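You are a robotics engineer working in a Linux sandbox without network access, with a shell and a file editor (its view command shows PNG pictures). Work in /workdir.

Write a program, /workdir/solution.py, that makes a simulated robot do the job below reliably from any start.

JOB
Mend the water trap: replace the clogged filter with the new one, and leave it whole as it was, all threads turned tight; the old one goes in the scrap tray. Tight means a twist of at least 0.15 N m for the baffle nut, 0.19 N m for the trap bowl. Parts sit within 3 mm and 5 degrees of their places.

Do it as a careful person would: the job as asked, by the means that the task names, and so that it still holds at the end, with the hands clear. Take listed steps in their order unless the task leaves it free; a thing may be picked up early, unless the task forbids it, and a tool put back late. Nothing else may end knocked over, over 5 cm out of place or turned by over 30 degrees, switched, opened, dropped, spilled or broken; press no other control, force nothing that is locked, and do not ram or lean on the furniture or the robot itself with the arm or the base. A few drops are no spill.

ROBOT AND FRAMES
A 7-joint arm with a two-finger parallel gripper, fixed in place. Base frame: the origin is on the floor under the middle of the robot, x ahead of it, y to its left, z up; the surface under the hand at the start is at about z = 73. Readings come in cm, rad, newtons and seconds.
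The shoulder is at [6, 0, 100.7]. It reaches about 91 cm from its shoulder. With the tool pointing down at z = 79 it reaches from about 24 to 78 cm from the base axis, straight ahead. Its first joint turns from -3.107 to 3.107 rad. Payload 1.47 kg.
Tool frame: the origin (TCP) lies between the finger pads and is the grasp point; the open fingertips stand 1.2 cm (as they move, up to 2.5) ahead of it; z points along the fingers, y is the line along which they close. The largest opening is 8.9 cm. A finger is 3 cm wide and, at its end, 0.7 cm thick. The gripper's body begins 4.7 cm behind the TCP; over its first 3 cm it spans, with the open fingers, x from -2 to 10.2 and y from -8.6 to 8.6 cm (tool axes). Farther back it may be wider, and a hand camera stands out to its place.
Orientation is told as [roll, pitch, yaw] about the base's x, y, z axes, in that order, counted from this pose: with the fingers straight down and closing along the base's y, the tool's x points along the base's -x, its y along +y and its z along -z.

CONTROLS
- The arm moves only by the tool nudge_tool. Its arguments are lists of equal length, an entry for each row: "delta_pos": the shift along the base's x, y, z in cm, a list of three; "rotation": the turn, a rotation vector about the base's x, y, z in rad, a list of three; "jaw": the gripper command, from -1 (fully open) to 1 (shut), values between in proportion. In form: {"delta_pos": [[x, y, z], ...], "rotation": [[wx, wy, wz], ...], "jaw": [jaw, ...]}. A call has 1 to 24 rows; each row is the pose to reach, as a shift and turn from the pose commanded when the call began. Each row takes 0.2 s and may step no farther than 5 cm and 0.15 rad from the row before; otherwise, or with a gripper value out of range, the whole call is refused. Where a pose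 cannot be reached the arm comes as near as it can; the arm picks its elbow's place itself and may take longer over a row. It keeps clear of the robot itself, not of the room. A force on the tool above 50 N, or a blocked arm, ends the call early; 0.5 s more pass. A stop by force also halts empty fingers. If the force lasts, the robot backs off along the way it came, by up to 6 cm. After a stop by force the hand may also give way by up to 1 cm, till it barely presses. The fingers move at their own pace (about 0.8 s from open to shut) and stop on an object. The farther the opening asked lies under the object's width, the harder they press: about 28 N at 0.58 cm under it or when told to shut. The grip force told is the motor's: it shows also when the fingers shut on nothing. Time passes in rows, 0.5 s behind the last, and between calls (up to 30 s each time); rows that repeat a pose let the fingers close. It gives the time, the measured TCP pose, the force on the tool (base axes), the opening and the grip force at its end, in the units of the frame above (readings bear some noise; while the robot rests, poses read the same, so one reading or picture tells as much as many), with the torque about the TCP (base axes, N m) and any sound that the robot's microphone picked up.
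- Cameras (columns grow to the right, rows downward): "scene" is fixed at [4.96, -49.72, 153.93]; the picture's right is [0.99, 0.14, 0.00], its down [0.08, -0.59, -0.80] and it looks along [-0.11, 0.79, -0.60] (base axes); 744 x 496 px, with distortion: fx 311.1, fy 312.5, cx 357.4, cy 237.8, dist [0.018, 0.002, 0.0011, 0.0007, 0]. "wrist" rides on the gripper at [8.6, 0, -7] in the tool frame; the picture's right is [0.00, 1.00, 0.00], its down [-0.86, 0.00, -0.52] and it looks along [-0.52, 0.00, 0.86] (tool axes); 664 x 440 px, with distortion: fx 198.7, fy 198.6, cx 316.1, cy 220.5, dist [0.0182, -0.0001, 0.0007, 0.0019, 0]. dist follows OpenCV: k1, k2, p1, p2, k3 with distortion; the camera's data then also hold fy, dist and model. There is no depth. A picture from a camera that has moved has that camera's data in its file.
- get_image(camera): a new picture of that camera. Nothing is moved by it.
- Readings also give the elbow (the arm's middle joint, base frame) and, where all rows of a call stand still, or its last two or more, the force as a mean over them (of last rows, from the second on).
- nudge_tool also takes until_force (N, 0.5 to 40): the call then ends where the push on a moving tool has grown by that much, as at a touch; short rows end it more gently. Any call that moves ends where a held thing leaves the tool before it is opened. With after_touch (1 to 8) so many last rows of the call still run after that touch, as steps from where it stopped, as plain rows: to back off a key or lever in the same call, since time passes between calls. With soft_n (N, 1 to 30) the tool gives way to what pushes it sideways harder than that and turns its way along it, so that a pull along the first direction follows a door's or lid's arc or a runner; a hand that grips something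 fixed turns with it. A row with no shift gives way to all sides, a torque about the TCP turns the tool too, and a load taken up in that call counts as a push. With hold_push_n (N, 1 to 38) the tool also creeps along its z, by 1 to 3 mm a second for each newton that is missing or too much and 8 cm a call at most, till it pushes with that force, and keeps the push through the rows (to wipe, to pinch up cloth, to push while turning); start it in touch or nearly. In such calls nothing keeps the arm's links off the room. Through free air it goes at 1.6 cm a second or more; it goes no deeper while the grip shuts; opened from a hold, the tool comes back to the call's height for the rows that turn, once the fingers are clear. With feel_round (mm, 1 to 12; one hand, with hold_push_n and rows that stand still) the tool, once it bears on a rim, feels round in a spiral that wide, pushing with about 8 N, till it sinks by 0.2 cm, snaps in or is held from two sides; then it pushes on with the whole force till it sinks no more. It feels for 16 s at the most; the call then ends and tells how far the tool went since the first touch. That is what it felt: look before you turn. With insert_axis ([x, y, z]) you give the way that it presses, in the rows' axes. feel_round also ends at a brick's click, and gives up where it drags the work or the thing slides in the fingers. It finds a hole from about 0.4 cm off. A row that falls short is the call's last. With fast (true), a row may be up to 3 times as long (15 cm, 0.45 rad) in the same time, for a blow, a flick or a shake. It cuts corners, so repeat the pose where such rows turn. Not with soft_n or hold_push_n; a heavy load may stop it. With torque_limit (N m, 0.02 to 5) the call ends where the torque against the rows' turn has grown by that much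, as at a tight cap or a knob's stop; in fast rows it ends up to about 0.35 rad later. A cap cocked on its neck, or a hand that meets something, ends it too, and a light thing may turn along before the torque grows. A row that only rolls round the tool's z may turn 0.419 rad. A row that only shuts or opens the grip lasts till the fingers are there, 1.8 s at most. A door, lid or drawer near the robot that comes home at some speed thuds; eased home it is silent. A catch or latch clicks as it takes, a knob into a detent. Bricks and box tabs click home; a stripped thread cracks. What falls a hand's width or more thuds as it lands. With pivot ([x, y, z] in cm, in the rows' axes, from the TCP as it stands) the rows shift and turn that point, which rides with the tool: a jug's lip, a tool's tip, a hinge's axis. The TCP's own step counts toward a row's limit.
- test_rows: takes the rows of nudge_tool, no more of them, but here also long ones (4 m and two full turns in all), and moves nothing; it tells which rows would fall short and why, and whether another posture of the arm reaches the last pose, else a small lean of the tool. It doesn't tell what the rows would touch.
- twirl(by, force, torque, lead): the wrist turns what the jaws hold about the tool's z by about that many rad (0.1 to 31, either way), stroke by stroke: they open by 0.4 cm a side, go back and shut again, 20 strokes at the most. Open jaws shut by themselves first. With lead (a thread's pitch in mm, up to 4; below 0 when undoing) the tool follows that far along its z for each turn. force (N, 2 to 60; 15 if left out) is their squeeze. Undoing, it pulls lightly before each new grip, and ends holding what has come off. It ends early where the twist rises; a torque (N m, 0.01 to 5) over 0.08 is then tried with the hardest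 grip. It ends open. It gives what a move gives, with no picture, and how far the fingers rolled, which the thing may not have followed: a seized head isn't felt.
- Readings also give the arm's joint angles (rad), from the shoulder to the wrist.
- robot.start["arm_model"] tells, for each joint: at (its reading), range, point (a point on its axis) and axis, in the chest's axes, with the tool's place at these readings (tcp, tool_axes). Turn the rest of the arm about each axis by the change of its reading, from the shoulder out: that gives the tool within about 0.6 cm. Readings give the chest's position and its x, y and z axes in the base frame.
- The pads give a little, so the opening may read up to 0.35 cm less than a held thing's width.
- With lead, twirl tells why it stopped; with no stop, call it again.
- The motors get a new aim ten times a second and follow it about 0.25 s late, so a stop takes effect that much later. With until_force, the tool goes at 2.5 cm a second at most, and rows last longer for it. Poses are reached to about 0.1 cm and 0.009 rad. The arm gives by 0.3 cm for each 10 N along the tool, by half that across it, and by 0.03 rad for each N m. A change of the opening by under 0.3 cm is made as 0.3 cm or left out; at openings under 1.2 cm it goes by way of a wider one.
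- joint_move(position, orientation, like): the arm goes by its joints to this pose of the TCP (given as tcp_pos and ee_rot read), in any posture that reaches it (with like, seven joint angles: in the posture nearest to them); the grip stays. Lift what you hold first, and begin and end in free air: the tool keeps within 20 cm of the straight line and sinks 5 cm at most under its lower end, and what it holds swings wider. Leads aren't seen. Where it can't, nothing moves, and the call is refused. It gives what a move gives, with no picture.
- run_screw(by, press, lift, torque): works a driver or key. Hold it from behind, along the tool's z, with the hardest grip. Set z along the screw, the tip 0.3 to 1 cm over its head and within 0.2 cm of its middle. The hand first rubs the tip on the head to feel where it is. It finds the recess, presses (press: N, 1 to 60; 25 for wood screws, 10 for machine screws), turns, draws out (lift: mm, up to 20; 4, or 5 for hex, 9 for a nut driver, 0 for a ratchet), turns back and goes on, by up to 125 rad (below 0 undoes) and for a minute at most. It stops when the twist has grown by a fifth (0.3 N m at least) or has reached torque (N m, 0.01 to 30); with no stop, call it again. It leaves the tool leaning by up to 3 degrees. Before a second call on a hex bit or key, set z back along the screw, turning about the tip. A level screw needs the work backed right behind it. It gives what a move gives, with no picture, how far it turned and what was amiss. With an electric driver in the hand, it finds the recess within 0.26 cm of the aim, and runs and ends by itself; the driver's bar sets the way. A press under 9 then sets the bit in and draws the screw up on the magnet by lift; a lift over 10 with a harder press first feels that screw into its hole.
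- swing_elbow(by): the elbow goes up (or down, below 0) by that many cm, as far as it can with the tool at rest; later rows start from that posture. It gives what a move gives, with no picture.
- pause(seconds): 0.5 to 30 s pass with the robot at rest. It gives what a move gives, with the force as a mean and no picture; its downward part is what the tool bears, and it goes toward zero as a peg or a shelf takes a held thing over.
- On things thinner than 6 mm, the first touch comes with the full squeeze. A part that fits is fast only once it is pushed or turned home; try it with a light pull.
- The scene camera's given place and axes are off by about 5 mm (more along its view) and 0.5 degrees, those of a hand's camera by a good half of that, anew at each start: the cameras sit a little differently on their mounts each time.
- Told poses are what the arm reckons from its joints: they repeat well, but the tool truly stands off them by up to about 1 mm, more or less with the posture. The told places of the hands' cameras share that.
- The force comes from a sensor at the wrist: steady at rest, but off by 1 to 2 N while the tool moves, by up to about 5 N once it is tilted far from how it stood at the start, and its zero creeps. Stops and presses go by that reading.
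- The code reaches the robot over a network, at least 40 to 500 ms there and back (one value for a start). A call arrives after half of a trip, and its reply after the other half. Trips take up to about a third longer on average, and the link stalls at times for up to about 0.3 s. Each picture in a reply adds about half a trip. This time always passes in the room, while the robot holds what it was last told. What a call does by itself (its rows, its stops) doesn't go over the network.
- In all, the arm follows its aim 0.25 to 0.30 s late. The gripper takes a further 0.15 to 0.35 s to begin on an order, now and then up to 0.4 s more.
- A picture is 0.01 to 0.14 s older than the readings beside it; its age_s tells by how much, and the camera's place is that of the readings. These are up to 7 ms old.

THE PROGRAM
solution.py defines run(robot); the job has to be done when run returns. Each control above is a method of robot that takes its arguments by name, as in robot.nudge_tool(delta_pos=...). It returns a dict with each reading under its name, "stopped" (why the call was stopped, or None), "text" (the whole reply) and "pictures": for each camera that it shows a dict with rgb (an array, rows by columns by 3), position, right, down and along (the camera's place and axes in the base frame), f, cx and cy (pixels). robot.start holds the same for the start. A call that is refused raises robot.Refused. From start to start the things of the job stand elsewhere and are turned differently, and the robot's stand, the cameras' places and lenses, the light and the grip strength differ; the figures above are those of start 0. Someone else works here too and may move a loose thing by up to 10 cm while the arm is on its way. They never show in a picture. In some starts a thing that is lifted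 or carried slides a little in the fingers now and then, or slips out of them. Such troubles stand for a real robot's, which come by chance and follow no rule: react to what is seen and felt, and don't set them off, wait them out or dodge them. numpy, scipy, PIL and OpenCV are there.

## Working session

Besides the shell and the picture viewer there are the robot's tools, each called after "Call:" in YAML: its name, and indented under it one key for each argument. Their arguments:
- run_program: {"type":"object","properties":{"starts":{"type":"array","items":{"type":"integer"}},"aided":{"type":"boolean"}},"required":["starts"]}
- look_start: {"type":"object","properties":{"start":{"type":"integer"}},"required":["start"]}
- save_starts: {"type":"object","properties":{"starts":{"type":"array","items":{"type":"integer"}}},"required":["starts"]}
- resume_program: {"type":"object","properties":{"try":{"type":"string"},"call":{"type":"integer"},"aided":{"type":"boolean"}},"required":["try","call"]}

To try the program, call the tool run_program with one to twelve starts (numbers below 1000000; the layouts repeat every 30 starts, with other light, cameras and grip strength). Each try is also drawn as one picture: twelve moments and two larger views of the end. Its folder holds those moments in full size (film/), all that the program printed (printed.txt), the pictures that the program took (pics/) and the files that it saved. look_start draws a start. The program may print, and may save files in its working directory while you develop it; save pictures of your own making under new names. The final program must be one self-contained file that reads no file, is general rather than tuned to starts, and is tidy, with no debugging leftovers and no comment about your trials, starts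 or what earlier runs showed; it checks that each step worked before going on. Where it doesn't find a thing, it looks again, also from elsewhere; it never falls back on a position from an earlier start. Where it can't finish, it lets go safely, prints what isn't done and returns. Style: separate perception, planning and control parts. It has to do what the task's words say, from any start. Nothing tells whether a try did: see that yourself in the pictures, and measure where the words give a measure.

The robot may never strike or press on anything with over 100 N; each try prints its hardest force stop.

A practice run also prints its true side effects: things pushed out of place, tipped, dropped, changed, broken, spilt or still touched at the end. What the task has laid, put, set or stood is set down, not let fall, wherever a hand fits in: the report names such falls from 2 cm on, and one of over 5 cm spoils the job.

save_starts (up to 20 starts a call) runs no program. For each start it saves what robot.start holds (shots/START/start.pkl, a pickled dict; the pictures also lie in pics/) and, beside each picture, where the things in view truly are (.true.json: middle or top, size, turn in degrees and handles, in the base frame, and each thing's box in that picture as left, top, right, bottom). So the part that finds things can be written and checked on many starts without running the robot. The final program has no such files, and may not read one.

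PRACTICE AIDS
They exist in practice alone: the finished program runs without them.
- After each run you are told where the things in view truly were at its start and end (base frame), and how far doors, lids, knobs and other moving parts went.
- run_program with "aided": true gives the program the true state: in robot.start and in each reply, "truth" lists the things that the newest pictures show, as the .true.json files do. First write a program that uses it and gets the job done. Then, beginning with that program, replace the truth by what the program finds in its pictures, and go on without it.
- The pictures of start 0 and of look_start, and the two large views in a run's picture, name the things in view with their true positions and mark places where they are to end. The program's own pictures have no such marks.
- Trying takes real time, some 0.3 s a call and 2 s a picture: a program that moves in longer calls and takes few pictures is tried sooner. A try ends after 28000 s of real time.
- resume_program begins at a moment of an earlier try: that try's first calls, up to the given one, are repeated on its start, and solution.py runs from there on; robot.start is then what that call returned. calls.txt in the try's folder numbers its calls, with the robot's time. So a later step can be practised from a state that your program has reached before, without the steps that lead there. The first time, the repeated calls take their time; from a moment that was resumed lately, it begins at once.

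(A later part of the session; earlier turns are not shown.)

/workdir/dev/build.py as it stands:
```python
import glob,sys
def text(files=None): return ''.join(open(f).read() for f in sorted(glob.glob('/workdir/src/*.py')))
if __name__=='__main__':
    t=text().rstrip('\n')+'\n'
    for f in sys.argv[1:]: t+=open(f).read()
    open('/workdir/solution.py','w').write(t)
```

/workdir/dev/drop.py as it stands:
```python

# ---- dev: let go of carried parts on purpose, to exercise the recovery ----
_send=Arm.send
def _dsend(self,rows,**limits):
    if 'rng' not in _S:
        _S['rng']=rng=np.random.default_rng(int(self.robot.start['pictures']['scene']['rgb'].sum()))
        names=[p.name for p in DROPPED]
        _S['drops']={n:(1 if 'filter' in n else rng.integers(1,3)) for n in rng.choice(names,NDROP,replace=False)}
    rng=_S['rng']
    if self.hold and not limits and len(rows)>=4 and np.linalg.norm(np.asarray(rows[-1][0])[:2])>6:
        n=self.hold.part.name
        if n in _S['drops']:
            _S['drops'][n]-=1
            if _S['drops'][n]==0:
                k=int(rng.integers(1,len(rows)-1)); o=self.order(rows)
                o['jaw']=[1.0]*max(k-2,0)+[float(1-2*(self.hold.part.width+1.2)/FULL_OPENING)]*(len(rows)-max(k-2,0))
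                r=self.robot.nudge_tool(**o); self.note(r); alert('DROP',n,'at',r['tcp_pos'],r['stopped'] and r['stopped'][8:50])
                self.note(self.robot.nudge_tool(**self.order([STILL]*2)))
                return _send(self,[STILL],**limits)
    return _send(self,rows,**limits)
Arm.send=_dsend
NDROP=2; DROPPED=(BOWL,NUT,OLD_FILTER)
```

Call:
run_program:
  starts: [48,82]
  aided: true

```text
start 48: the program ran to its end; ended at 65 s after 25 calls; force stops 0; side effects: none; picture: runs/029_start48/film.png
truly, at the start (base frame, cm): new filter middle [59.3, 30.6, 74.7], turned -4.0 degrees; baffle nut middle [69.0, 30.0, 83.3], turned -90.0 degrees; trap bowl middle [69.0, 30.0, 82.8], turned -90.0 degrees; bowl guard middle [69.0, 30.0, 81.0], turned -90.0 degrees; scrap tray top [51.2, 30.0, 73.4], turned -90.0 degrees
truly, at the end (base frame, cm): new filter middle [59.3, 30.6, 74.7], turned -4.0 degrees; baffle nut middle [69.0, 30.0, 83.3], turned -90.0 degrees; trap bowl middle [69.0, 30.0, 82.8], turned -90.0 degrees; bowl guard middle [69.0, 30.0, 81.0], turned -90.0 degrees; clogged filter middle [69.0, 30.0, 80.9], turned -90.0 degrees; scrap tray top [51.2, 30.0, 73.4], turned -90.0 degrees; scrap tray middle [51.2, 30.0, 74.1], turned -90.0 degrees; water trap leaflet middle [81.3, 1.1, 86.3], turned -76.0 degrees
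1.9 5.18  4.100000000000001 [ 0.4  0.1 -1.4] 0.29999999999999716
2.4 5.26  4.300000000000004 [ 0.5 -0.2 -0.5] 0.3100000000000023
2.9 5.15  5.0 [ 0.2 -0.2 -0.4] 0.29999999999999716
3.4 5.18  4.5 [-0.2 -0.2 -0.9] 3.539999999999992
3.4 5.18  4.599999999999994 [-0.5 -0.1 -1.1] 3.3400000000000034
END  65.3 calls 25 cpu 4

start 82: the program ran to its end; ended at 59 s after 24 calls; force stops 0; side effects: none; picture: runs/029_start82/film.png
truly, at the start (base frame, cm): new filter middle [54.7, 13.2, 74.7], turned -150.0 degrees; baffle nut middle [64.0, 15.0, 83.3], turned -90.0 degrees; trap bowl middle [64.0, 15.0, 82.8], turned -90.0 degrees; bowl guard middle [64.0, 15.0, 81.0], turned -90.0 degrees; scrap tray top [46.2, 15.0, 73.4], turned -90.0 degrees; scrap tray middle [46.2, 15.0, 74.1], turned -90.0 degrees
truly, at the end (base frame, cm): new filter middle [54.7, 13.2, 74.7], turned -150.0 degrees; baffle nut middle [64.0, 15.0, 83.3], turned -90.0 degrees; trap bowl middle [64.0, 15.0, 82.8], turned -90.0 degrees; bowl guard middle [64.0, 15.0, 81.0], turned -90.0 degrees; scrap tray top [46.2, 15.0, 73.4], turned -90.0 degrees; scrap tray middle [46.2, 15.0, 74.1], turned -90.0 degrees; water trap leaflet middle [84.7, -7.6, 86.3], turned -92.0 degrees
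1.9 5.22  3.900000000000002 [-0.3  0.1 -0.8] 0.2599999999999909
2.4 5.14  4.700000000000003 [-0.2  0.  -0.4] 0.2599999999999909
2.9 5.14  3.799999999999997 [ 0.2  0.8 -0.6] 2.789999999999992
3.4 5.14  3.700000000000003 [ 1.3  0.1 -0.7] 3.3100000000000023
3.4 5.22  3.6000000000000014 [ 0.4  0.3 -0.9] 3.4000000000000057
END  59.3 calls 24 cpu 4
```

```bash
cd /workdir; python3 dev/build.py dev/spy.py dev/drop.py; python3 -c "import solution"
```

```text
(no output)
```

Call:
run_program:
  starts: [68,71,97,74,119,63,72,75,77,79]
  aided: true

```text
start 68: the program ran to its end; ended at 1132 s after 708 calls; force stops 0; side effects: none; picture: runs/030_start68/film.png
truly, at the start (base frame, cm): new filter middle [55.8, 25.8, 74.7], turned 96.0 degrees; baffle nut middle [64.0, 25.0, 83.3], turned -90.0 degrees; trap bowl middle [64.0, 25.0, 82.8], turned -90.0 degrees; bowl guard middle [64.0, 25.0, 81.0], turned -90.0 degrees; clogged filter middle [64.0, 25.0, 80.9], turned -90.0 degrees; scrap tray top [46.6, 21.4, 73.4], turned -167.0 degrees; scrap tray middle [46.6, 21.4, 74.1], turned -167.0 degrees
truly, at the end (base frame, cm): new filter middle [64.1, 25.0, 80.9], turned 29.0 degrees; baffle nut middle [64.0, 25.0, 83.3], turned -89.0 degrees; trap bowl middle [64.0, 25.0, 82.8], turned -85.0 degrees; bowl guard middle [64.0, 25.0, 81.0], turned -89.0 degrees; clogged filter middle [46.6, 21.6, 75.1], turned -45.0 degrees; scrap tray top [46.6, 21.4, 73.4], turned -167.0 degrees; scrap tray middle [46.6, 21.4, 74.1], turned -167.0 degrees
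69 trouble: the bowl guard does not come off
381 slide baffle nut [-0.02  0.04  0.23] tilt 0 tcp [44.51, 7.04, 85.89]
409 slide clogged filter [  6.58   0.71 -11.08] tilt 0 tcp [50.48, 21.85, 87.96]
409 DROP clogged filter at [50.48, 21.85, 87.96] None
411 trouble: the clogged filter slipped out of the fingers
531 slide baffle nut [ -6.78  -2.35 -11.92] tilt 179 tcp [64.03, 25.09, 88.0]
531 DROP baffle nut at [64.03, 25.09, 88.0] None
534 trouble: the baffle nut slipped out of the fingers
578 MOVED baffle nut [44.5, 6.9, 74.9] -> [44.4, 7.1, 74.3] tilt 103 tcp [45.63, 4.89, 75.65] ['put_down']
END done: check the scrap tray 1131.8 calls 708 cpu 39

start 71: the program ran to its end; ended at 669 s after 379 calls; force stops 0; side effects: scrap tray was pushed out of place; picture: runs/030_start71/film.png
truly, at the start (base frame, cm): new filter middle [55.0, 21.6, 74.7], turned -73.0 degrees; baffle nut middle [64.0, 20.0, 83.3], turned -90.0 degrees; trap bowl middle [64.0, 20.0, 82.8], turned -90.0 degrees; bowl guard middle [64.0, 20.0, 81.0], turned -90.0 degrees; clogged filter middle [64.0, 20.0, 80.9], turned -90.0 degrees; scrap tray top [46.2, 20.0, 73.4], turned -90.0 degrees
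truly, at the end (base frame, cm): new filter middle [54.8, 21.4, 74.7], turned -71.0 degrees; baffle nut middle [42.5, 5.4, 73.7], turned -59.0 degrees; trap bowl middle [56.0, 36.0, 77.8], turned -129.0 degrees; bowl guard middle [56.8, 2.9, 76.6], turned 172.0 degrees; clogged filter middle [41.6, 34.7, 74.7], turned 111.0 degrees; scrap tray top [35.9, 33.0, 73.4], turned -46.0 degrees; scrap tray middle [35.9, 33.0, 74.1], turned -46.0 degrees
63 slide bowl guard [ 3.08  1.53 -3.51] tilt 8 tcp [57.55, 6.98, 83.03]
64 slide bowl guard [ 0.56 -2.59 -0.3 ] tilt 1 tcp [57.54, 6.99, 82.93]
64 trouble: the bowl guard slipped out of the fingers
65 MOVED bowl guard [57.0, 3.2, 76.6] -> [56.8, 2.9, 76.6] tilt 0 tcp [57.55, 6.99, 82.92] ['recover.bowlguard']
184 slide trap bowl [-0.03 -0.02 -0.47] tilt 0 tcp [55.96, 36.1, 90.58]
386 slide clogged filter [  0.39  -4.04 -11.07] tilt 0 tcp [50.45, 20.25, 87.92]
386 DROP clogged filter at [50.45, 20.25, 87.92] None
388 trouble: the clogged filter slipped out of the fingers
423 trouble: the fingers met something on the way down
END stopped: giving up on the clogged filter 668.8 calls 379 cpu 33

start 97: the program ran to its end; ended at 1314 s after 961 calls; force stops 0; side effects: trap filter is still touched; picture: runs/030_start97/film.png
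truly, at the start (base frame, cm): new filter middle [82.2, 17.2, 74.7], turned -49.0 degrees; baffle nut middle [69.0, 20.0, 83.3], turned -90.0 degrees; trap bowl middle [69.0, 20.0, 82.8], turned -90.0 degrees; bowl guard middle [69.0, 20.0, 81.0], turned -90.0 degrees; clogged filter middle [69.0, 20.0, 80.9], turned -90.0 degrees; scrap tray top [52.7, 23.1, 73.4], turned -43.0 degrees
truly, at the end (base frame, cm): new filter middle [78.9, 13.8, 94.9], turned -53.0 degrees; baffle nut middle [54.9, 38.0, 73.7], turned -29.0 degrees; trap bowl middle [45.0, 10.6, 77.8], turned -148.0 degrees; bowl guard middle [59.5, 9.0, 76.6], turned -95.0 degrees; clogged filter middle [52.5, 23.0, 75.1], turned -132.0 degrees; scrap tray top [52.7, 23.1, 73.4], turned -43.0 degrees; water trap leaflet middle [80.7, -11.4, 86.3], turned -83.0 degrees; scrap tray middle [52.7, 23.1, 74.1], turned -43.0 degrees
451 ['find.newfilter'] None ['out of reach, approached as far as the arm can: row 13 (row 13: the arm is stretched; short by 0.2 cm and 0.105 rad)']
452 ['find.newfilter'] None ['out of reach, approached as far as the arm can: row 1 (row 1: the arm is stretched; short by 0.2 cm and 0.105 rad)']
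453 ['find.newfilter'] None ['out of reach, approached as far as the arm can: row 1 (row 1: the arm is stretched; short by 0.2 cm and 0.052 rad)']
473 ['find.newfilter'] None ['out of reach, approached as far as the arm can: row 4 (row 4: joint 4 at its end (1 is at the shoulder); short by 0.4 cm and 0.122 rad)']
475 ['find.newfilter'] None ['out of reach, approached as far as the arm can: row 2 (row 2: joint 4 at its end (1 is at the shoulder); short by 0.5 cm and 0.122 rad)']
476 ['find.newfilter'] None ['out of reach, approached as far as the arm can: row 3 (row 3: joint 4 at its end (1 is at the shoulder); short by 0.7 cm and 0.122 rad)']
479 ['find.newfilter'] None ['out of reach, approached as far as the arm can: row 9 (row 9: joint 4 at its end (1 is at the shoulder); short by 0.5 cm and 0.035 rad)']
480 ['find.newfilter'] None ['out of reach, approached as far as the arm can: row 1 (row 1: joint 4 at its end (1 is at the shoulder); short by 1.8 cm and 0.0 rad)']
483 ['approach'] None ['out of reach, approached as far as the arm can: row 3 (row 3: joint 4 at its end (1 is at the shoulder); short by 0.2 cm and 0.052 rad)']
END could not stand clear: there is no free  639.5 calls 961 cpu 547

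start 74: the program ran to its end; ended at 925 s after 542 calls; force stops 0; side effects: none; picture: runs/030_start74/film.png
truly, at the start (base frame, cm): new filter middle [80.9, 4.3, 74.7], turned 69.0 degrees; baffle nut middle [69.0, 5.0, 83.3], turned -90.0 degrees; trap bowl middle [69.0, 5.0, 82.8], turned -90.0 degrees; bowl guard middle [69.0, 5.0, 81.0], turned -90.0 degrees; scrap tray top [53.7, 4.9, 73.4], turned -131.0 degrees
truly, at the end (base frame, cm): new filter middle [69.0, 5.1, 80.9], turned 26.0 degrees; baffle nut middle [69.0, 5.0, 83.3], turned -14.0 degrees; trap bowl middle [69.0, 5.0, 82.8], turned -8.0 degrees; bowl guard middle [69.0, 5.0, 81.0], turned -90.0 degrees; clogged filter middle [53.5, 4.9, 75.1], turned -6.0 degrees; scrap tray top [53.7, 4.9, 73.4], turned -131.0 degrees; scrap tray middle [53.7, 4.9, 74.1], turned -131.0 degrees
165 slide trap bowl [ -4.07   8.4  -14.77] tilt 90 tcp [61.48, 17.48, 90.97]
165 DROP trap bowl at [61.48, 17.48, 90.97] None
167 slide trap bowl [-4.85  0.54  0.02] tilt 90 tcp [61.55, 17.5, 90.96]
168 trouble: the trap bowl slipped out of the fingers
374 DROP clogged filter at [57.36, 3.81, 88.01] None
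376 trouble: the clogged filter slipped out of the fingers
412 MOVED clogged filter [68.9, 5.0, 86.4] -> [56.8, -3.1, 74.7] tilt 179 tcp [56.78, -3.01, 76.85] ['pick_up.cloggedfilter']
END done: check the scrap tray 925.0 calls 542 cpu 28

start 119: the program ran to its end; ended at 1112 s after 613 calls; force stops 0; side effects: none; picture: runs/030_start119/film.png
truly, at the start (base frame, cm): new filter middle [80.1, -0.4, 74.7], turned 143.0 degrees; baffle nut middle [69.0, -5.0, 83.3], turned -90.0 degrees; trap bowl middle [69.0, -5.0, 82.8], turned -90.0 degrees; bowl guard middle [69.0, -5.0, 81.0], turned -90.0 degrees; clogged filter middle [69.0, -5.0, 80.9], turned -90.0 degrees; scrap tray top [51.2, -5.0, 73.4], turned -90.0 degrees
truly, at the end (base frame, cm): new filter middle [69.0, -5.0, 80.9], turned 98.0 degrees; baffle nut middle [69.0, -5.0, 83.3], turned 117.0 degrees; trap bowl middle [69.0, -5.0, 82.8], turned -89.0 degrees; bowl guard middle [69.0, -5.0, 81.0], turned -90.0 degrees; clogged filter middle [51.0, -5.0, 75.1], turned 87.0 degrees; scrap tray top [51.1, -5.0, 73.4], turned -90.0 degrees; scrap tray middle [51.1, -5.0, 74.1], turned -90.0 degrees
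395 slide clogged filter [  1.14   2.19 -11.09] tilt 180 tcp [55.01, -6.97, 87.95]
395 DROP clogged filter at [55.01, -6.97, 87.95] None
397 trouble: the clogged filter slipped out of the fingers
442 slide clogged filter [ -3.46   3.1  -10.91] tilt 90 tcp [46.97, -20.18, 86.87]
442 trouble: the clogged filter slipped out of the fingers
492 slide clogged filter [-0.14 -0.17 -0.62] tilt 39 tcp [47.52, -20.33, 82.98]
503 MOVED clogged filter [47.3, -19.3, 74.9] -> [47.2, -19.4, 74.7] tilt 0 tcp [46.26, -21.69, 76.92] ['put_down']
615 slide baffle nut [ -7.81  -2.73 -11.98] tilt 0 tcp [69.03, -4.98, 87.85]
615 DROP baffle nut at [69.03, -4.98, 87.85] None
END done: check the scrap tray 1112.1 calls 613 cpu 36

start 63: the program ran to its end; ended at 1085 s after 624 calls; force stops 0; side effects: none; picture: runs/030_start63/film.png
truly, at the start (base frame, cm): new filter middle [72.6, 23.8, 74.7], turned -87.0 degrees; baffle nut middle [64.0, 20.0, 83.3], turned -90.0 degrees; trap bowl middle [64.0, 20.0, 82.8], turned -90.0 degrees; bowl guard middle [64.0, 20.0, 81.0], turned -90.0 degrees; scrap tray top [45.6, 22.5, 73.4], turned -95.0 degrees; scrap tray middle [45.6, 22.5, 74.1], turned -95.0 degrees
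truly, at the end (base frame, cm): new filter middle [64.0, 20.1, 80.9], turned -138.0 degrees; baffle nut middle [64.0, 20.0, 83.3], turned 69.0 degrees; trap bowl middle [64.0, 20.0, 82.8], turned -50.0 degrees; bowl guard middle [64.0, 20.0, 81.0], turned -89.0 degrees; clogged filter middle [45.5, 22.4, 75.1], turned -55.0 degrees; scrap tray top [45.6, 22.5, 73.4], turned -95.0 degrees; scrap tray middle [45.6, 22.5, 74.1], turned -95.0 degrees
51 trouble: the bowl guard slipped out of the fingers
208 slide trap bowl [  1.13   3.2  -14.93] tilt 90 tcp [57.52, 33.0, 91.04]
208 DROP trap bowl at [57.52, 33.0, 91.04] None
211 trouble: the trap bowl slipped out of the fingers
399 slide baffle nut [-0.94  6.95 -9.93] tilt 0 tcp [39.55, 8.51, 85.94]
399 DROP baffle nut at [39.55, 8.51, 85.94] None
402 trouble: the baffle nut slipped out of the fingers
844 slide trap bowl [ 0.7  -0.03 -0.12] tilt 1 tcp [50.95, 6.89, 87.93]
END done: check the scrap tray 1084.4 calls 624 cpu 36

start 72: the program ran to its end; ended at 482 s after 278 calls; force stops 0; side effects: scrap tray tipped; scrap tray was pushed out of place; trap clogged is still touched; scrap tray is still touched; picture: runs/030_start72/film.png
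truly, at the start (base frame, cm): new filter middle [76.5, 23.5, 74.7], turned 177.0 degrees; baffle nut middle [69.0, 20.0, 83.3], turned -90.0 degrees; trap bowl middle [69.0, 20.0, 82.8], turned -90.0 degrees; bowl guard middle [69.0, 20.0, 81.0], turned -90.0 degrees; scrap tray top [51.2, 20.0, 73.4], turned -90.0 degrees
truly, at the end (base frame, cm): new filter middle [76.5, 23.5, 74.7], turned 177.0 degrees; baffle nut middle [46.7, 6.5, 73.7], turned -96.0 degrees; trap bowl middle [57.6, 33.8, 77.8], turned -131.0 degrees; bowl guard middle [61.0, 8.0, 76.6], turned -96.0 degrees; clogged filter middle [46.4, 5.5, 78.9], turned -60.0 degrees; scrap tray top [51.5, 7.1, 79.5], turned -61.0 degrees; scrap tray middle [51.6, 6.4, 79.5], turned -61.0 degrees; water trap leaflet middle [90.6, 5.7, 86.3], turned -93.0 degrees
179 slide trap bowl [ 0.07 -0.03 -0.4 ] tilt 1 tcp [57.5, 33.97, 90.18]
357 slide baffle nut [ -1.09  -0.09 -10.07] tilt 0 tcp [46.52, 5.47, 85.92]
357 DROP baffle nut at [46.52, 5.47, 85.92] None
360 trouble: the baffle nut slipped out of the fingers
399 slide clogged filter [  0.49  -0.54 -11.53] tilt 90 tcp [55.03, 20.1, 87.96]
399 MOVED scrap tray [51.2, 20.0, 74.1] -> [49.9, 19.8, 74.1] tilt 0 tcp [55.03, 20.1, 87.96] ['scrap.cloggedfilter']
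399 DROP clogged filter at [55.03, 20.1, 87.96] None
402 trouble: the clogged filter slipped out of the fingers
452 MOVED scrap tray [49.9, 19.8, 74.1] -> [50.7, 20.1, 74.1] tilt 0 tcp [55.61, 17.93, 76.35] ['pick_up.cloggedfilter']
END could not stand clear: the clogged filte 481.7 calls 278 cpu 15

start 75: the program ran to its end; ended at 520 s after 291 calls; force stops 0; side effects: scrap tray tipped; scrap tray was pushed out of place; trap bowl is still touched; scrap tray is still touched; picture: runs/030_start75/film.png
truly, at the start (base frame, cm): new filter middle [54.7, 16.9, 74.7], turned -97.0 degrees; baffle nut middle [64.0, 20.0, 83.3], turned -90.0 degrees; trap bowl middle [64.0, 20.0, 82.8], turned -90.0 degrees; bowl guard middle [64.0, 20.0, 81.0], turned -90.0 degrees; scrap tray top [46.2, 20.0, 73.4], turned -90.0 degrees; scrap tray middle [46.2, 20.0, 74.1], turned -90.0 degrees
truly, at the end (base frame, cm): new filter middle [54.5, 16.5, 74.7], turned -92.0 degrees; baffle nut middle [49.0, 3.4, 73.7], turned -62.0 degrees; trap bowl middle [35.6, 9.2, 80.7], turned 91.0 degrees; bowl guard middle [64.1, 5.6, 76.6], turned -92.0 degrees; clogged filter middle [56.4, 19.7, 74.2], turned -46.0 degrees; scrap tray top [29.0, 9.3, 78.0], turned 138.0 degrees; scrap tray middle [29.2, 8.6, 78.0], turned 138.0 degrees
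185 MOVED new filter [54.7, 16.9, 74.7] -> [54.5, 16.5, 74.7] tilt 0 tcp [55.52, 32.05, 90.56] ['put_aside']
185 slide trap bowl [  5.88  -7.94 -14.45] tilt 90 tcp [55.52, 32.05, 90.56]
185 MOVED scrap tray [46.2, 20.0, 74.1] -> [45.8, 20.0, 74.1] tilt 0 tcp [55.52, 32.05, 90.56] ['put_aside']
185 DROP trap bowl at [55.52, 32.05, 90.56] None
188 trouble: the trap bowl slipped out of the fingers
414 slide clogged filter [  5.73  -0.86 -11.68] tilt 90 tcp [50.49, 20.24, 88.01]
414 MOVED scrap tray [45.8, 20.0, 74.1] -> [45.3, 20.0, 74.1] tilt 0 tcp [50.49, 20.24, 88.01] ['scrap.cloggedfilter']
414 DROP clogged filter at [50.49, 20.24, 88.01] None
417 trouble: the clogged filter slipped out of the fingers
END could not stand clear: the trap bowl did 520.2 calls 291 cpu 20

start 77: the program ran to its end; ended at 1134 s after 589 calls; force stops 0; side effects: none; picture: runs/030_start77/film.png
truly, at the start (base frame, cm): new filter middle [55.0, 30.5, 74.7], turned 176.0 degrees; baffle nut middle [64.0, 30.0, 83.3], turned -90.0 degrees; trap bowl middle [64.0, 30.0, 82.8], turned -90.0 degrees; bowl guard middle [64.0, 30.0, 81.0], turned -90.0 degrees; clogged filter middle [64.0, 30.0, 80.9], turned -90.0 degrees; scrap tray top [45.2, 32.9, 73.4], turned -31.0 degrees
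truly, at the end (base frame, cm): new filter middle [64.1, 30.0, 80.9], turned -131.0 degrees; baffle nut middle [64.0, 30.0, 83.3], turned 92.0 degrees; trap bowl middle [64.0, 30.0, 82.8], turned 158.0 degrees; bowl guard middle [64.0, 30.0, 81.0], turned -88.0 degrees; clogged filter middle [45.1, 33.0, 75.1], turned -126.0 degrees; scrap tray top [45.2, 32.9, 73.4], turned -31.0 degrees; scrap tray middle [45.2, 32.9, 74.1], turned -31.0 degrees
382 slide baffle nut [-16.44  19.21  -9.85] tilt 0 tcp [50.47, 4.42, 85.92]
382 DROP baffle nut at [50.47, 4.42, 85.92] None
385 trouble: the baffle nut slipped out of the fingers
458 trouble: the new filter slipped out of the fingers
775 MOVED baffle nut [67.9, 22.6, 73.7] -> [64.0, 30.0, 83.3] tilt 0 tcp [64.03, 29.99, 85.53] ['screw_tight.bafflenut']
840 slide trap bowl [-14.14 -16.55 -15.31] tilt 90 tcp [63.94, 30.11, 91.47]
840 DROP trap bowl at [63.94, 30.11, 91.47] None
843 trouble: the trap bowl slipped out of the fingers
932 has_slid trap bowl [-0.    0.    1.39]
END done: check the scrap tray 1133.8 calls 589 cpu 40

start 79: the program ran to its end; ended at 1133 s after 602 calls; force stops 0; side effects: none; picture: runs/030_start79/film.png
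truly, at the start (base frame, cm): new filter middle [80.8, 7.0, 74.7], turned 96.0 degrees; baffle nut middle [69.0, 5.0, 83.3], turned -90.0 degrees; trap bowl middle [69.0, 5.0, 82.8], turned -90.0 degrees; bowl guard middle [69.0, 5.0, 81.0], turned -90.0 degrees; scrap tray top [54.8, 8.6, 73.4], turned 35.0 degrees
truly, at the end (base frame, cm): 
191 slide trap bowl [ -6.01  -2.85 -14.31] tilt 90 tcp [64.46, 20.04, 90.63]
191 DROP trap bowl at [64.46, 20.04, 90.63] None
194 trouble: the trap bowl slipped out of the fingers
426 slide clogged filter [  3.47  -3.03 -11.6 ] tilt 90 tcp [58.89, 7.56, 88.03]
426 DROP clogged filter at [58.89, 7.56, 88.03] None
429 trouble: the clogged filter slipped out of the fingers
676 ['lower_onto_trap.newfilter'] stopped in row 4: it sank and bears again, or is held from two sides; the commanded pose is now the measured one ['the tool went since the first touch: [-0.18, -0.03, 0.01]']
END done: check the scrap tray 1133.3 calls 602 cpu 40
```

```bash
cd /workdir; grep -n "DROP" runs/030_start71/log.txt | head; awk '$1>385' runs/030_start71/log.txt | cut -c1-230 | head -120
```

```text
280: 385.8 ## DROP clogged filter at [50.45, 20.25, 87.92] None
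 385.8      215 nudge 12  [50.45, 20.25, 87.92] [-0.005, 0.052] F [-0.9, 0.8, -0.2] M 0.0 o 3.76 q7 -2.66  
 385.8 ## slide clogged filter [  0.39  -4.04 -11.07] tilt 0 tcp [50.45, 20.25, 87.92]
 385.8 ## DROP clogged filter at [50.45, 20.25, 87.92] None
 387.4      216 nudge 2  [50.46, 20.27, 87.94] [-0.005, 0.052] F [-0.85, 0.8, -0.06] M 0.0 o 0.0 q7 -2.66  
 388.2      217 nudge 1  [50.46, 20.27, 87.94] [-0.005, 0.052] F [-0.85, 0.79, -0.06] M 0.0 o 0.0 q7 -2.66  
 388.2 ## trouble: the clogged filter slipped out of the fingers
 388.2 > recover.cloggedfilter call 217
 390.0      218 nudge 2  [50.46, 20.27, 87.94] [-0.005, 0.052] F [-0.83, 0.78, -0.07] M -0.01 o 4.14 q7 -2.66  
 392.6      219 pause 0 {'seconds': 2.0} [50.46, 20.27, 87.94] [-0.005, 0.052] F [-0.8, 0.81, -0.04] M 0.0 o 4.14 q7 -2.66  
 393.9      220 nudge 3  [50.44, 20.29, 91.42] [-0.002, 0.054] F [-0.6, 0.9, -0.5] M -0.01 o 4.14 q7 -2.688  
 393.9 >> sight_on_trap.cloggedfilter call 220
 393.9 >>> untwist call 220
 396.9      221 nudge 12  [64.12, 20.03, 91.4] [-0.002, -1.234] F [-0.3, 0.6, -0.5] M 0.0 o 4.14 q7 -1.456  
 396.9    = sight_on_trap Pose(centre=array([64.08, 20.08, 80.38]), axis=array([0., 0., 1.]), score=0.04578014417953583, spin=0.0)
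 396.9 >> untwist call 222
 400.2      223 nudge 12  [50.39, 20.3, 95.0] [-0.002, 0.028] F [-0.7, 0.6, -0.5] M -0.01 o 4.14 q7 -2.698  
 400.2 >> find.cloggedfilter call 224
 400.2 >>> untwist call 224
 403.6      225 nudge 6  [51.4, 16.37, 91.33] [0.002, -0.557] F [-0.5, 0.7, -0.1] M 0.0 o 4.14 q7 -2.189  
 403.6 >>> untwist call 226
 407.3      227 nudge 14  [51.39, 16.22, 91.44] [0.0, -2.056] F [-0.6, 0.4, 0.0] M -0.01 o 4.14 q7 -0.705  
 407.3    = find None [51.28 16.29 74.7 ] [0. 0. 1.] 0.8 err [ 0.08 -0.01  0.  ]
 407.3 > scrap.cloggedfilter call 228
 407.3 >> scrapped.cloggedfilter call 228
 407.3 >>> untwist call 228
 412.1      229 nudge 18  [51.3, 16.29, 90.02] [0.002, -0.056] F [-0.6, 0.0, -0.3] M -0.01 o 4.14 q7 -2.676  
 412.1 >>> find_tray call 230
 412.1    = Board(xy=array([46., 20.]), yaw=np.float64(1.52), score=np.float64(0.8186952996136626)) {'name': 'scrap tray', 'centre': [46.0, 20.0, 74.1], 'size': [10.0, 8.0, 2.2], 'yaw': -92.0, 'tilt': 0, 'foot_top_z': [73.0, 75.2]
 412.1 >>> sight.cloggedfilter call 230
 412.1    = sight True [51.32 16.31 74.7 ] [0. 0. 1.] 0.76 err [0.12 0.01 0.  ]
 412.1    = scrapped False
 412.1 >> get.cloggedfilter call 231
 412.1 >>> make_room.cloggedfilter call 231
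 412.1 >>>> untwist call 231
 412.1 >>> pick_up.cloggedfilter call 232
 414.6      233 nudge 2  [51.3, 16.32, 90.0] [0.002, -0.056] F [-0.73, 0.09, -0.26] M 0.0 o 4.14 q7 -2.676  
 414.6 >>>> untwist call 233
 414.6 >>>> approach call 234
 414.6 >>>>> untwist call 234
 419.0      235 nudge 15  [51.3, 16.34, 83.13] [-0.004, -1.693] F [-0.7, 0.6, 0.1] M 0.0 o 4.14 q7 -1.009  
 419.0 >>>>> sight.cloggedfilter call 235
 419.0    = sight True [51.32 16.32 74.7 ] [0. 0. 1.] 0.89 err [0.12 0.02 0.  ]
 419.0 >>>>> untwist call 236
 420.5      237 nudge 2  [51.33, 16.28, 80.13] [0.005, -1.699] F [-0.6, 0.4, -0.1] M 0.0 o 4.14 q7 -0.993  
 420.5 >>>>> sight.cloggedfilter call 237
 420.5    = sight True [51.32 16.37 74.7 ] [0. 0. 1.] 0.9 err [0.12 0.07 0.  ]
 420.5 >>>>> untwist call 238
 420.5    = approach Hand(xyz=array([51.32, 16.37, 76.9 ]), yaw=np.float64(-1.6966641440921924), tilt=np.float64(0.0))
 423.2      239 nudge 7 {'until_force': 6} [51.39, 16.4, 77.6] [0.0, -1.698] F [-0.2, 0.7, 0.7] M 0.0 o 4.14 q7 -0.939 in row 7: the force on the tool changed by as much a 
 423.2 ## trouble: the fingers met something on the way down
 423.2 > recover.cloggedfilter call 239
 424.2      240 nudge 2  [51.38, 16.4, 77.61] [0.002, -1.698] F [-0.34, 0.57, 0.39] M 0.0 o 4.14 q7 -0.939  
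 426.8      241 pause 0 {'seconds': 2.0} [51.38, 16.4, 77.61] [0.002, -1.698] F [-0.36, 0.54, 0.27] M 0.0 o 4.14 q7 -0.939  
 428.7      242 nudge 6  [51.34, 16.36, 91.42] [-0.002, -1.698] F [-0.8, 0.3, -0.2] M 0.0 o 4.14 q7 -1.058  
 428.7 >> sight_on_trap.cloggedfilter call 242
 428.7 >>> untwist call 242
 430.5      243 nudge 6  [64.13, 20.08, 91.39] [0.002, -1.236] F [-0.4, 0.7, -0.3] M -0.01 o 4.14 q7 -1.435  
 430.5    = sight_on_trap Pose(centre=array([64.08, 20.08, 80.38]), axis=array([0., 0., 1.]), score=0.048598037231467474, spin=0.0)
 430.5 >> untwist call 244
 433.6      245 nudge 11  [51.33, 16.38, 94.96] [0.0, -0.056] F [-0.9, 0.8, -0.3] M 0.0 o 4.14 q7 -2.709  
 433.6 >> find.cloggedfilter call 246
 433.6 >>> untwist call 246
 436.8      247 nudge 6  [51.31, 16.34, 91.4] [0.0, -0.553] F [-0.6, 0.4, -0.4] M 0.0 o 4.14 q7 -2.182  
 436.8 >>> untwist call 248
 440.5      249 nudge 14  [51.38, 16.33, 91.41] [-0.002, -2.056] F [-0.4, 0.4, -0.3] M -0.01 o 4.14 q7 -0.693  
 440.5    = find None [51.29 16.31 74.7 ] [0. 0. 1.] 0.79 err [0.09 0.01 0.  ]
 440.5 > scrap.cloggedfilter call 250
 440.5 >> scrapped.cloggedfilter call 250
 440.5 >>> untwist call 250
 445.3      251 nudge 18  [51.26, 16.28, 90.0] [-0.002, -0.052] F [-0.2, 0.1, -0.4] M 0.0 o 4.14 q7 -2.672  
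 445.3 >>> find_tray call 252
 445.3    = Board(xy=array([46., 20.]), yaw=np.float64(1.52), score=np.float64(0.8253582541450543)) {'name': 'scrap tray', 'centre': [46.1, 20.0, 74.1], 'size': [10.0, 8.0, 2.2], 'yaw': -91.0, 'tilt': 0, 'foot_top_z': [73.0, 75.2]
 445.3 >>> sight.cloggedfilter call 252
 445.3    = sight True [51.32 16.32 74.7 ] [0. 0. 1.] 0.74 err [0.12 0.02 0.  ]
 445.3    = scrapped False
 445.3 >> get.cloggedfilter call 253
 445.3 >>> make_room.cloggedfilter call 253
 445.3 >>>> untwist call 253
 445.3 >>> pick_up.cloggedfilter call 254
 447.7      255 nudge 2  [51.26, 16.27, 90.0] [-0.002, -0.052] F [-0.35, 0.15, -0.38] M 0.0 o 4.14 q7 -2.67  
 447.7 >>>> untwist call 255
 447.7 >>>> approach call 256
 452.4      257 nudge 17  [51.39, 16.5, 83.22] [-0.095, -1.852] F [-0.9, 0.2, -0.5] M 0.01 o 4.14 q7 -0.745  
 452.4 >>>>> sight.cloggedfilter call 257
 452.4    = sight True [51.32 16.34 74.7 ] [0. 0. 1.] 0.91 err [0.12 0.04 0.  ]
 453.9      259 nudge 2  [51.36, 16.45, 80.34] [-0.103, -1.858] F [-0.9, 0.2, -0.2] M 0.01 o 4.14 q7 -0.703  
 453.9 >>>>> sight.cloggedfilter call 259
 453.9    = sight True [51.33 16.39 74.7 ] [0. 0. 1.] 0.92 err [0.13 0.09 0.  ]
 453.9    = approach Hand(xyz=array([51.37, 16.51, 76.89]), yaw=np.float64(-1.8534572823957998), tilt=np.float64(0.1))
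 456.5      261 nudge 7 {'until_force': 6} [51.35, 16.47, 76.81] [-0.103, -1.85] F [-0.8, 0.4, -0.6] M 0.01 o 4.14 q7 -0.67  
 457.5      262 nudge 2  [51.36, 16.49, 76.93] [-0.094, -1.852] F [-0.4, 0.4, -0.3] M 0.01 o 4.14 q7 -0.675  
 463.3      263 nudge 2  [51.35, 16.51, 76.92] [-0.096, -1.85] F [-0.28, 0.47, -0.68] M 0.01 o 2.7 q7 -0.675  
 463.3 ## MOVED clogged filter [51.2, 16.3, 74.7] -> [51.5, 16.5, 74.7] tilt 1 tcp [51.35, 16.51, 76.92] ['pick_up.cloggedfilter']
 463.3 ## MOVED scrap tray [46.1, 20.0, 74.1] -> [47.3, 20.8, 74.1] tilt 0 tcp [51.35, 16.51, 76.92] ['pick_up.cloggedfilter']
 463.3 >>> put_aside call 263
 463.3 >>>> untwist call 263
 463.3   in hand clogged filter [-0.24  0.15 -2.21] 1
 464.9      265 nudge 3  [51.36, 16.55, 80.98] [-0.096, -1.852] F [-0.3, 0.1, -2.1] M -0.01 o 2.7 q7 -0.717  
 467.6      266 nudge 10  [41.43, 34.64, 86.87] [-0.103, -0.802] F [-0.6, 0.8, -2.2] M -0.01 o 2.74 q7 -1.299  
 467.6 ## MOVED scrap tray [47.3, 20.8, 78.1] -> [35.8, 33.3, 84.0] tilt 1 tcp [41.43, 34.64, 86.87] ['put_aside']
 467.6 >>>> put_down call 267
 469.1      268 nudge 3  [41.46, 34.53, 80.88] [-0.094, -0.796] F [-0.6, 0.4, -2.3] M 0.0 o 2.74 q7 -1.22  
 472.9      269 nudge 18 {'until_force': 3} [41.4, 34.63, 76.94] [-0.098, -0.803] F [-1.3, 0.5, 0.1] M 0.0 o 2.74 q7 -1.145 in row 16: the force on the tool changed by as much  
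 474.3      270 nudge 2  [41.35, 34.56, 76.94] [-0.098, -0.803] F [-1.03, 0.6, -0.33] M 0.0 o 4.26 q7 -1.145  
 475.6      271 nudge 3  [41.37, 34.55, 82.89] [-0.103, -0.805] F [-0.8, 0.6, -0.6] M 0.0 o 4.26 q7 -1.234  
 475.6 >>>>> sight.cloggedfilter call 271
 475.6    = sight True [41.47 34.78 74.7 ] [0. 0. 1.] 1.14 err [-0.03  0.08  0.  ]
 475.6 >>> make_room.cloggedfilter call 272
 475.6 >>> pick_up.cloggedfilter call 272
 477.1      273 nudge 2  [41.36, 34.6, 82.88] [-0.103, -0.805] F [-0.55, 0.59, -0.58] M 0.0 o 4.26 q7 -1.232  
 477.1 >>>> untwist call 273
 477.1 >>>> approach call 274
 477.1 >>>>> untwist call 274
 478.6      275 nudge 2  [41.56, 34.79, 83.08] [-0.003, -0.787] F [-1.2, 1.1, 0.2] M 0.0 o 4.26 q7 -1.365  
 478.6 >>>>> sight.cloggedfilter call 275
 478.6    = sight True [41.47 34.76 74.7 ] [0. 0. 1.] 1.11 err [-0.03  0.06  0.  ]
 478.6 >>>>> untwist call 276
 480.2      277 nudge 2  [41.39, 34.72, 80.14] [-0.002, -0.798] F [-0.6, 0.9, -0.3] M 0.0 o 4.26 q7 -1.316  
 480.2 >>>>> sight.cloggedfilter call 277
 480.2    = sight True [41.49 34.76 74.7 ] [0. 0. 1.] 1.09 err [-0.01  0.06  0.  ]
```

View /workdir/runs/030_start71/film.png

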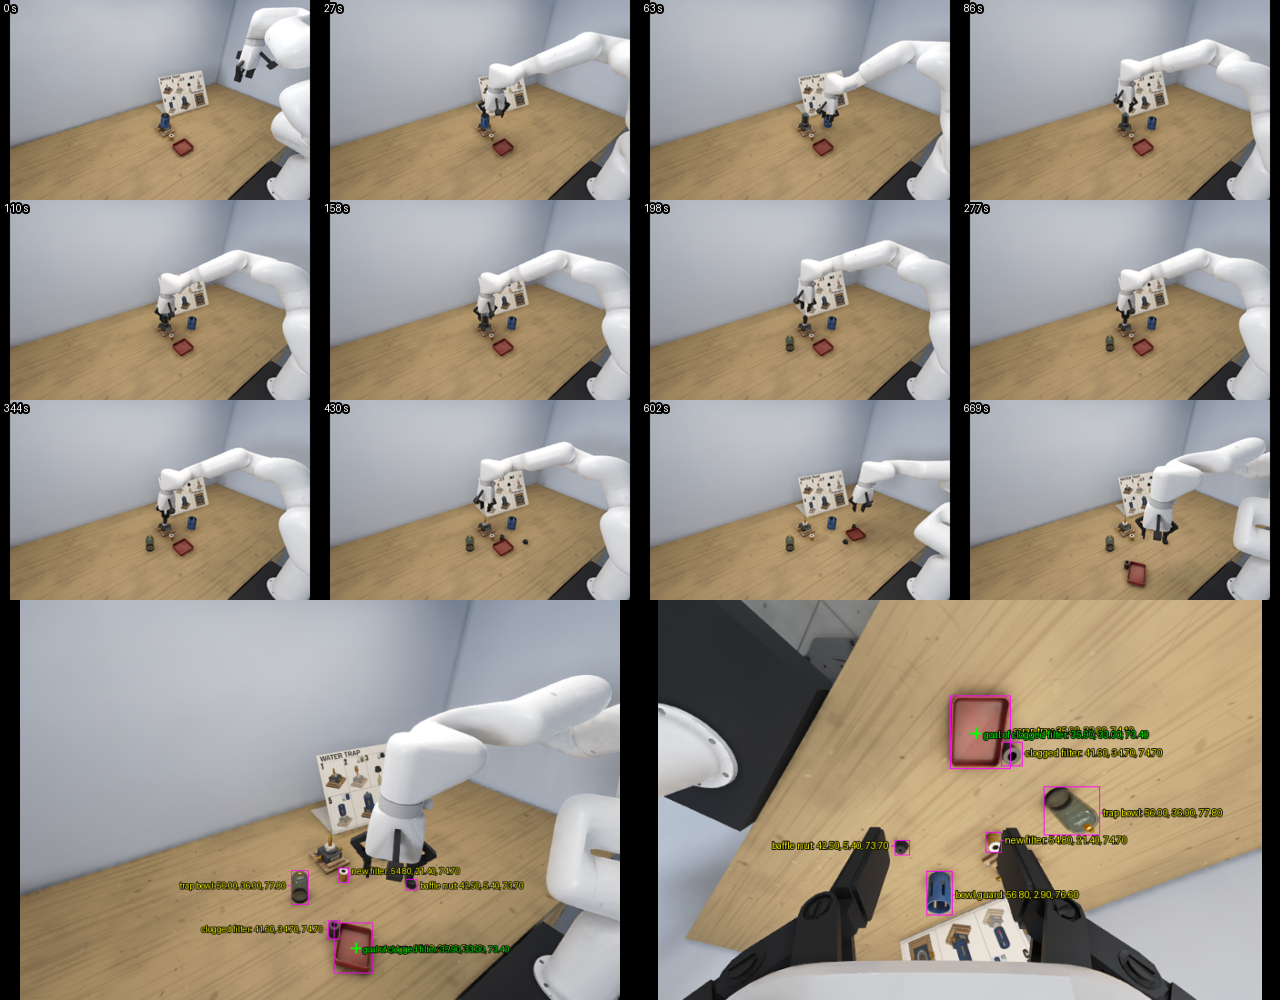

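```bash
cd /workdir; grep -v "untwist" runs/030_start72/log.txt | awk '$1>398' | cut -c1-200 | grep -v "^ *[0-9.]* *[0-9]* nudge 2 " | head -70; echo ------; grep -v untwist runs/030_start75/log.txt | awk '$1>186 && $1<240' | cut -c1-200 | grep "=\|##\|>" | head -40
```

```text
 399.0      222 nudge 12  [55.03, 20.1, 87.96] [-0.007, 0.017] F [0.8, -0.2, -0.1] M 0.0 o 3.8 q7 -2.604  
 399.0 ## slide clogged filter [  0.49  -0.54 -11.53] tilt 90 tcp [55.03, 20.1, 87.96]
 399.0 ## MOVED scrap tray [51.2, 20.0, 74.1] -> [49.9, 19.8, 74.1] tilt 0 tcp [55.03, 20.1, 87.96] ['scrap.cloggedfilter']
 399.0 ## DROP clogged filter at [55.03, 20.1, 87.96] None
 401.6      224 nudge 1  [55.04, 20.1, 87.95] [-0.007, 0.017] F [0.71, -0.2, -0.22] M 0.0 o 0.0 q7 -2.604  
 401.6 ## trouble: the clogged filter slipped out of the fingers
 401.6 > recover.cloggedfilter call 224
 406.1      226 pause 0 {'seconds': 2.0} [55.04, 20.1, 87.96] [-0.007, 0.017] F [0.72, -0.2, -0.23] M 0.01 o 4.24 q7 -2.604  
 407.4      227 nudge 3  [55.03, 20.05, 91.43] [-0.005, 0.018] F [0.8, -0.3, -0.4] M 0.0 o 4.24 q7 -2.628  
 407.4 >> sight_on_trap.cloggedfilter call 227
 410.5      228 nudge 12  [69.14, 20.14, 91.33] [0.002, -1.257] F [0.3, -0.1, -0.3] M 0.0 o 4.24 q7 -1.47  
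 410.5    = sight_on_trap Pose(centre=array([69.14, 20.04, 81.14]), axis=array([0., 0., 1.]), score=0.03534113219627755, spin=0.0)
 414.1      230 nudge 12  [55.05, 20.04, 95.08] [-0.002, -0.019] F [0.7, -0.1, -0.6] M 0.01 o 4.24 q7 -2.623  
 414.1 >> find.cloggedfilter call 231
 417.1      232 nudge 6  [55.67, 19.64, 91.34] [0.002, -0.518] F [0.6, -0.2, 0.0] M -0.01 o 4.24 q7 -2.126  
 420.9      234 nudge 14  [55.7, 19.67, 91.39] [0.0, -2.024] F [0.4, -0.1, -0.2] M 0.0 o 4.24 q7 -0.668  
 420.9    = find None [55.7  19.63 74.3 ] [0.14 0.99 0.  ] 0.96 err [0.1  0.03 0.1 ]
 420.9 > scrap.cloggedfilter call 235
 420.9 >> scrapped.cloggedfilter call 235
 425.8      236 nudge 18  [55.7, 19.6, 90.06] [-0.002, -0.028] F [0.4, -0.1, -0.3] M 0.0 o 4.24 q7 -2.587  
 425.8 >>> find_tray call 237
 425.8    = Board(xy=array([50., 20.]), yaw=np.float64(1.44), score=np.float64(0.7630405459938364)) {'name': 'scrap tray', 'centre': [49.9, 19.8, 74.1], 'size': [10.0, 8.0, 2.2], 'yaw': -94.0, 'tilt':
 425.8 >>> sight.cloggedfilter call 237
 425.8    = sight True [55.7  19.65 74.3 ] [0.08 1.   0.  ] 1.26 err [0.1  0.05 0.1 ]
 425.8    = scrapped False
 425.8 >> get.cloggedfilter call 238
 425.8 >>> make_room.cloggedfilter call 238
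 425.8 >>> pick_up.cloggedfilter call 239
 428.1 >>>> approach call 241
 433.9      242 nudge 24  [55.67, 18.64, 85.71] [-0.365, -2.814] F [0.5, 0.0, -0.2] M -0.03 o 4.24 q7 0.077  
 438.2      243 nudge 18  [55.54, 18.08, 82.82] [-0.613, 1.489] F [0.9, -0.1, -0.3] M 0.06 o 4.24 q7 1.112  
 438.2 >>>>> sight.cloggedfilter call 243
 438.2    = sight True [55.64 19.49 74.3 ] [0.12 0.99 0.  ] 0.85 err [ 0.04 -0.11  0.1 ]
 440.2      245 nudge 3  [55.4, 17.85, 79.74] [-0.621, 1.452] F [0.5, -0.1, 0.0] M 0.02 o 4.24 q7 1.033  
 440.2 >>>>> sight.cloggedfilter call 245
 440.2    = sight True [55.67 19.5  74.3 ] [0.12 0.99 0.  ] 0.78 err [ 0.07 -0.1   0.1 ]
 440.2    = approach Hand(xyz=array([55.48, 17.85, 76.13]), yaw=np.float64(-4.83238898038469), tilt=0.62)
 443.1      247 nudge 8 {'until_force': 6} [55.51, 17.8, 76.25] [-0.621, 1.452] F [0.7, -0.4, 0.1] M 0.05 o 4.24 q7 0.951  
 452.3 ## MOVED scrap tray [49.9, 19.8, 74.1] -> [50.7, 20.1, 74.1] tilt 0 tcp [55.61, 17.93, 76.35] ['pick_up.cloggedfilter']
 452.3 >>> put_aside call 251
 452.3   in hand clogged filter [ 0.2  -0.09 -2.79] 91
 454.0      253 nudge 3  [55.44, 17.96, 80.16] [-0.618, 1.45] F [0.5, -0.3, -1.7] M 0.02 o 2.72 q7 1.054  
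 459.5      254 nudge 24  [48.95, 7.12, 84.74] [0.559, -2.285] F [0.5, 0.0, -1.9] M 0.03 o 2.72 q7 -1.777  
 459.5 ## MOVED scrap tray [50.5, 20.2, 77.9] -> [53.7, 4.9, 82.3] tilt 68 tcp [48.95, 7.12, 84.74] ['put_aside']
 462.0      255 nudge 9  [46.72, 3.45, 86.27] [0.951, -1.443] F [0.6, -0.1, -2.1] M 0.04 o 2.72 q7 -2.559  
 462.0 ## MOVED scrap tray [53.7, 4.9, 82.3] -> [51.4, 6.3, 84.6] tilt 90 tcp [46.72, 3.45, 86.27] ['put_aside']
 462.0 >>>> put_down call 256
 463.8      257 nudge 4  [46.92, 3.41, 81.03] [0.961, -1.424] F [-3.5, -0.6, 18.2] M 0.09 o 2.72 q7 -2.669  
 464.9      258 nudge 20 {'until_force': 3} [46.91, 3.41, 80.95] [0.951, -1.428] F [0.3, -0.2, -2.3] M -0.01 o 2.72 q7 -2.663 in row 2: the force on the tool changed by as much a 
 464.9 ## trouble: the clogged filter did not come to rest where it should
 464.9 > recover.cloggedfilter call 258
 464.9 >> empty_hand call 258
 464.9 >>> put_aside call 258
 466.4      260 nudge 3  [46.7, 3.45, 86.31] [0.944, -1.436] F [0.6, -0.1, -1.7] M 0.02 o 2.72 q7 -2.555  
 466.4 >>>> put_down call 261
 468.2      262 nudge 4  [46.76, 3.46, 80.75] [0.96, -1.429] F [-3.4, -1.2, 12.8] M 0.07 o 2.72 q7 -2.672  
 469.3      263 nudge 19 {'until_force': 3} [46.84, 3.43, 80.74] [0.96, -1.426] F [0.6, -0.2, 0.0] M -0.01 o 2.72 q7 -2.672 in row 2: the force on the tool changed by as much a 
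 469.3 ## trouble: the clogged filter did not come to rest where it should
 469.3 > recover.cloggedfilter call 263
 469.3 >> empty_hand call 263
 469.3 >>> put_aside call 263
 470.7      265 nudge 3  [46.72, 3.47, 86.21] [0.944, -1.454] F [0.5, -0.8, -2.0] M -0.01 o 2.72 q7 -2.546  
 470.7 >>>> put_down call 266
 472.3      267 nudge 3  [46.84, 3.43, 80.74] [0.962, -1.423] F [-2.2, -0.5, 12.1] M 0.06 o 2.72 q7 -2.672  
 473.4      268 nudge 19 {'until_force': 3} [46.86, 3.46, 80.75] [0.953, -1.429] F [0.3, -0.3, 1.0] M -0.01 o 2.72 q7 -2.662 in row 2: the force on the tool changed by as much a 
 473.4 ## trouble: the clogged filter did not come to rest where it should
 473.4 > recover.cloggedfilter call 268
 473.4 >> empty_hand call 268
 473.4 >>> put_aside call 268
 474.9      270 nudge 3  [46.68, 3.47, 86.2] [0.946, -1.433] F [0.6, -0.2, -2.0] M 0.01 o 2.72 q7 -2.559  
------
 188.2 ## trouble: the trap bowl slipped out of the fingers
 188.2 > recover.trapbowl call 98
 194.0 >> sight_on_trap.trapbowl call 101
 196.2    = sight_on_trap Pose(centre=array([64.13, 20.06, 83.72]), axis=array([0., 0., 1.]), score=0.025758247379919587, spin=0.0)
 200.0 >> find.trapbowl call 105
 208.0    = find None [52.1  22.42 75.4 ] [-0.12  0.99  0.  ] 0.87 err [ 0.1  -0.28  0.1 ]
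 208.0 > park.trapbowl call 109
 208.0 > park.bafflenut call 109
 208.0 >> take_off.bafflenut call 109
 208.0 >>> sight_on_trap.bafflenut call 109
 211.7    = sight_on_trap Pose(centre=array([64.13, 20.06, 83.41]), axis=array([0., 0., 1.]), score=1.031533010090205, spin=0.0)
 224.1 >>> unscrew.bafflenut call 117
```

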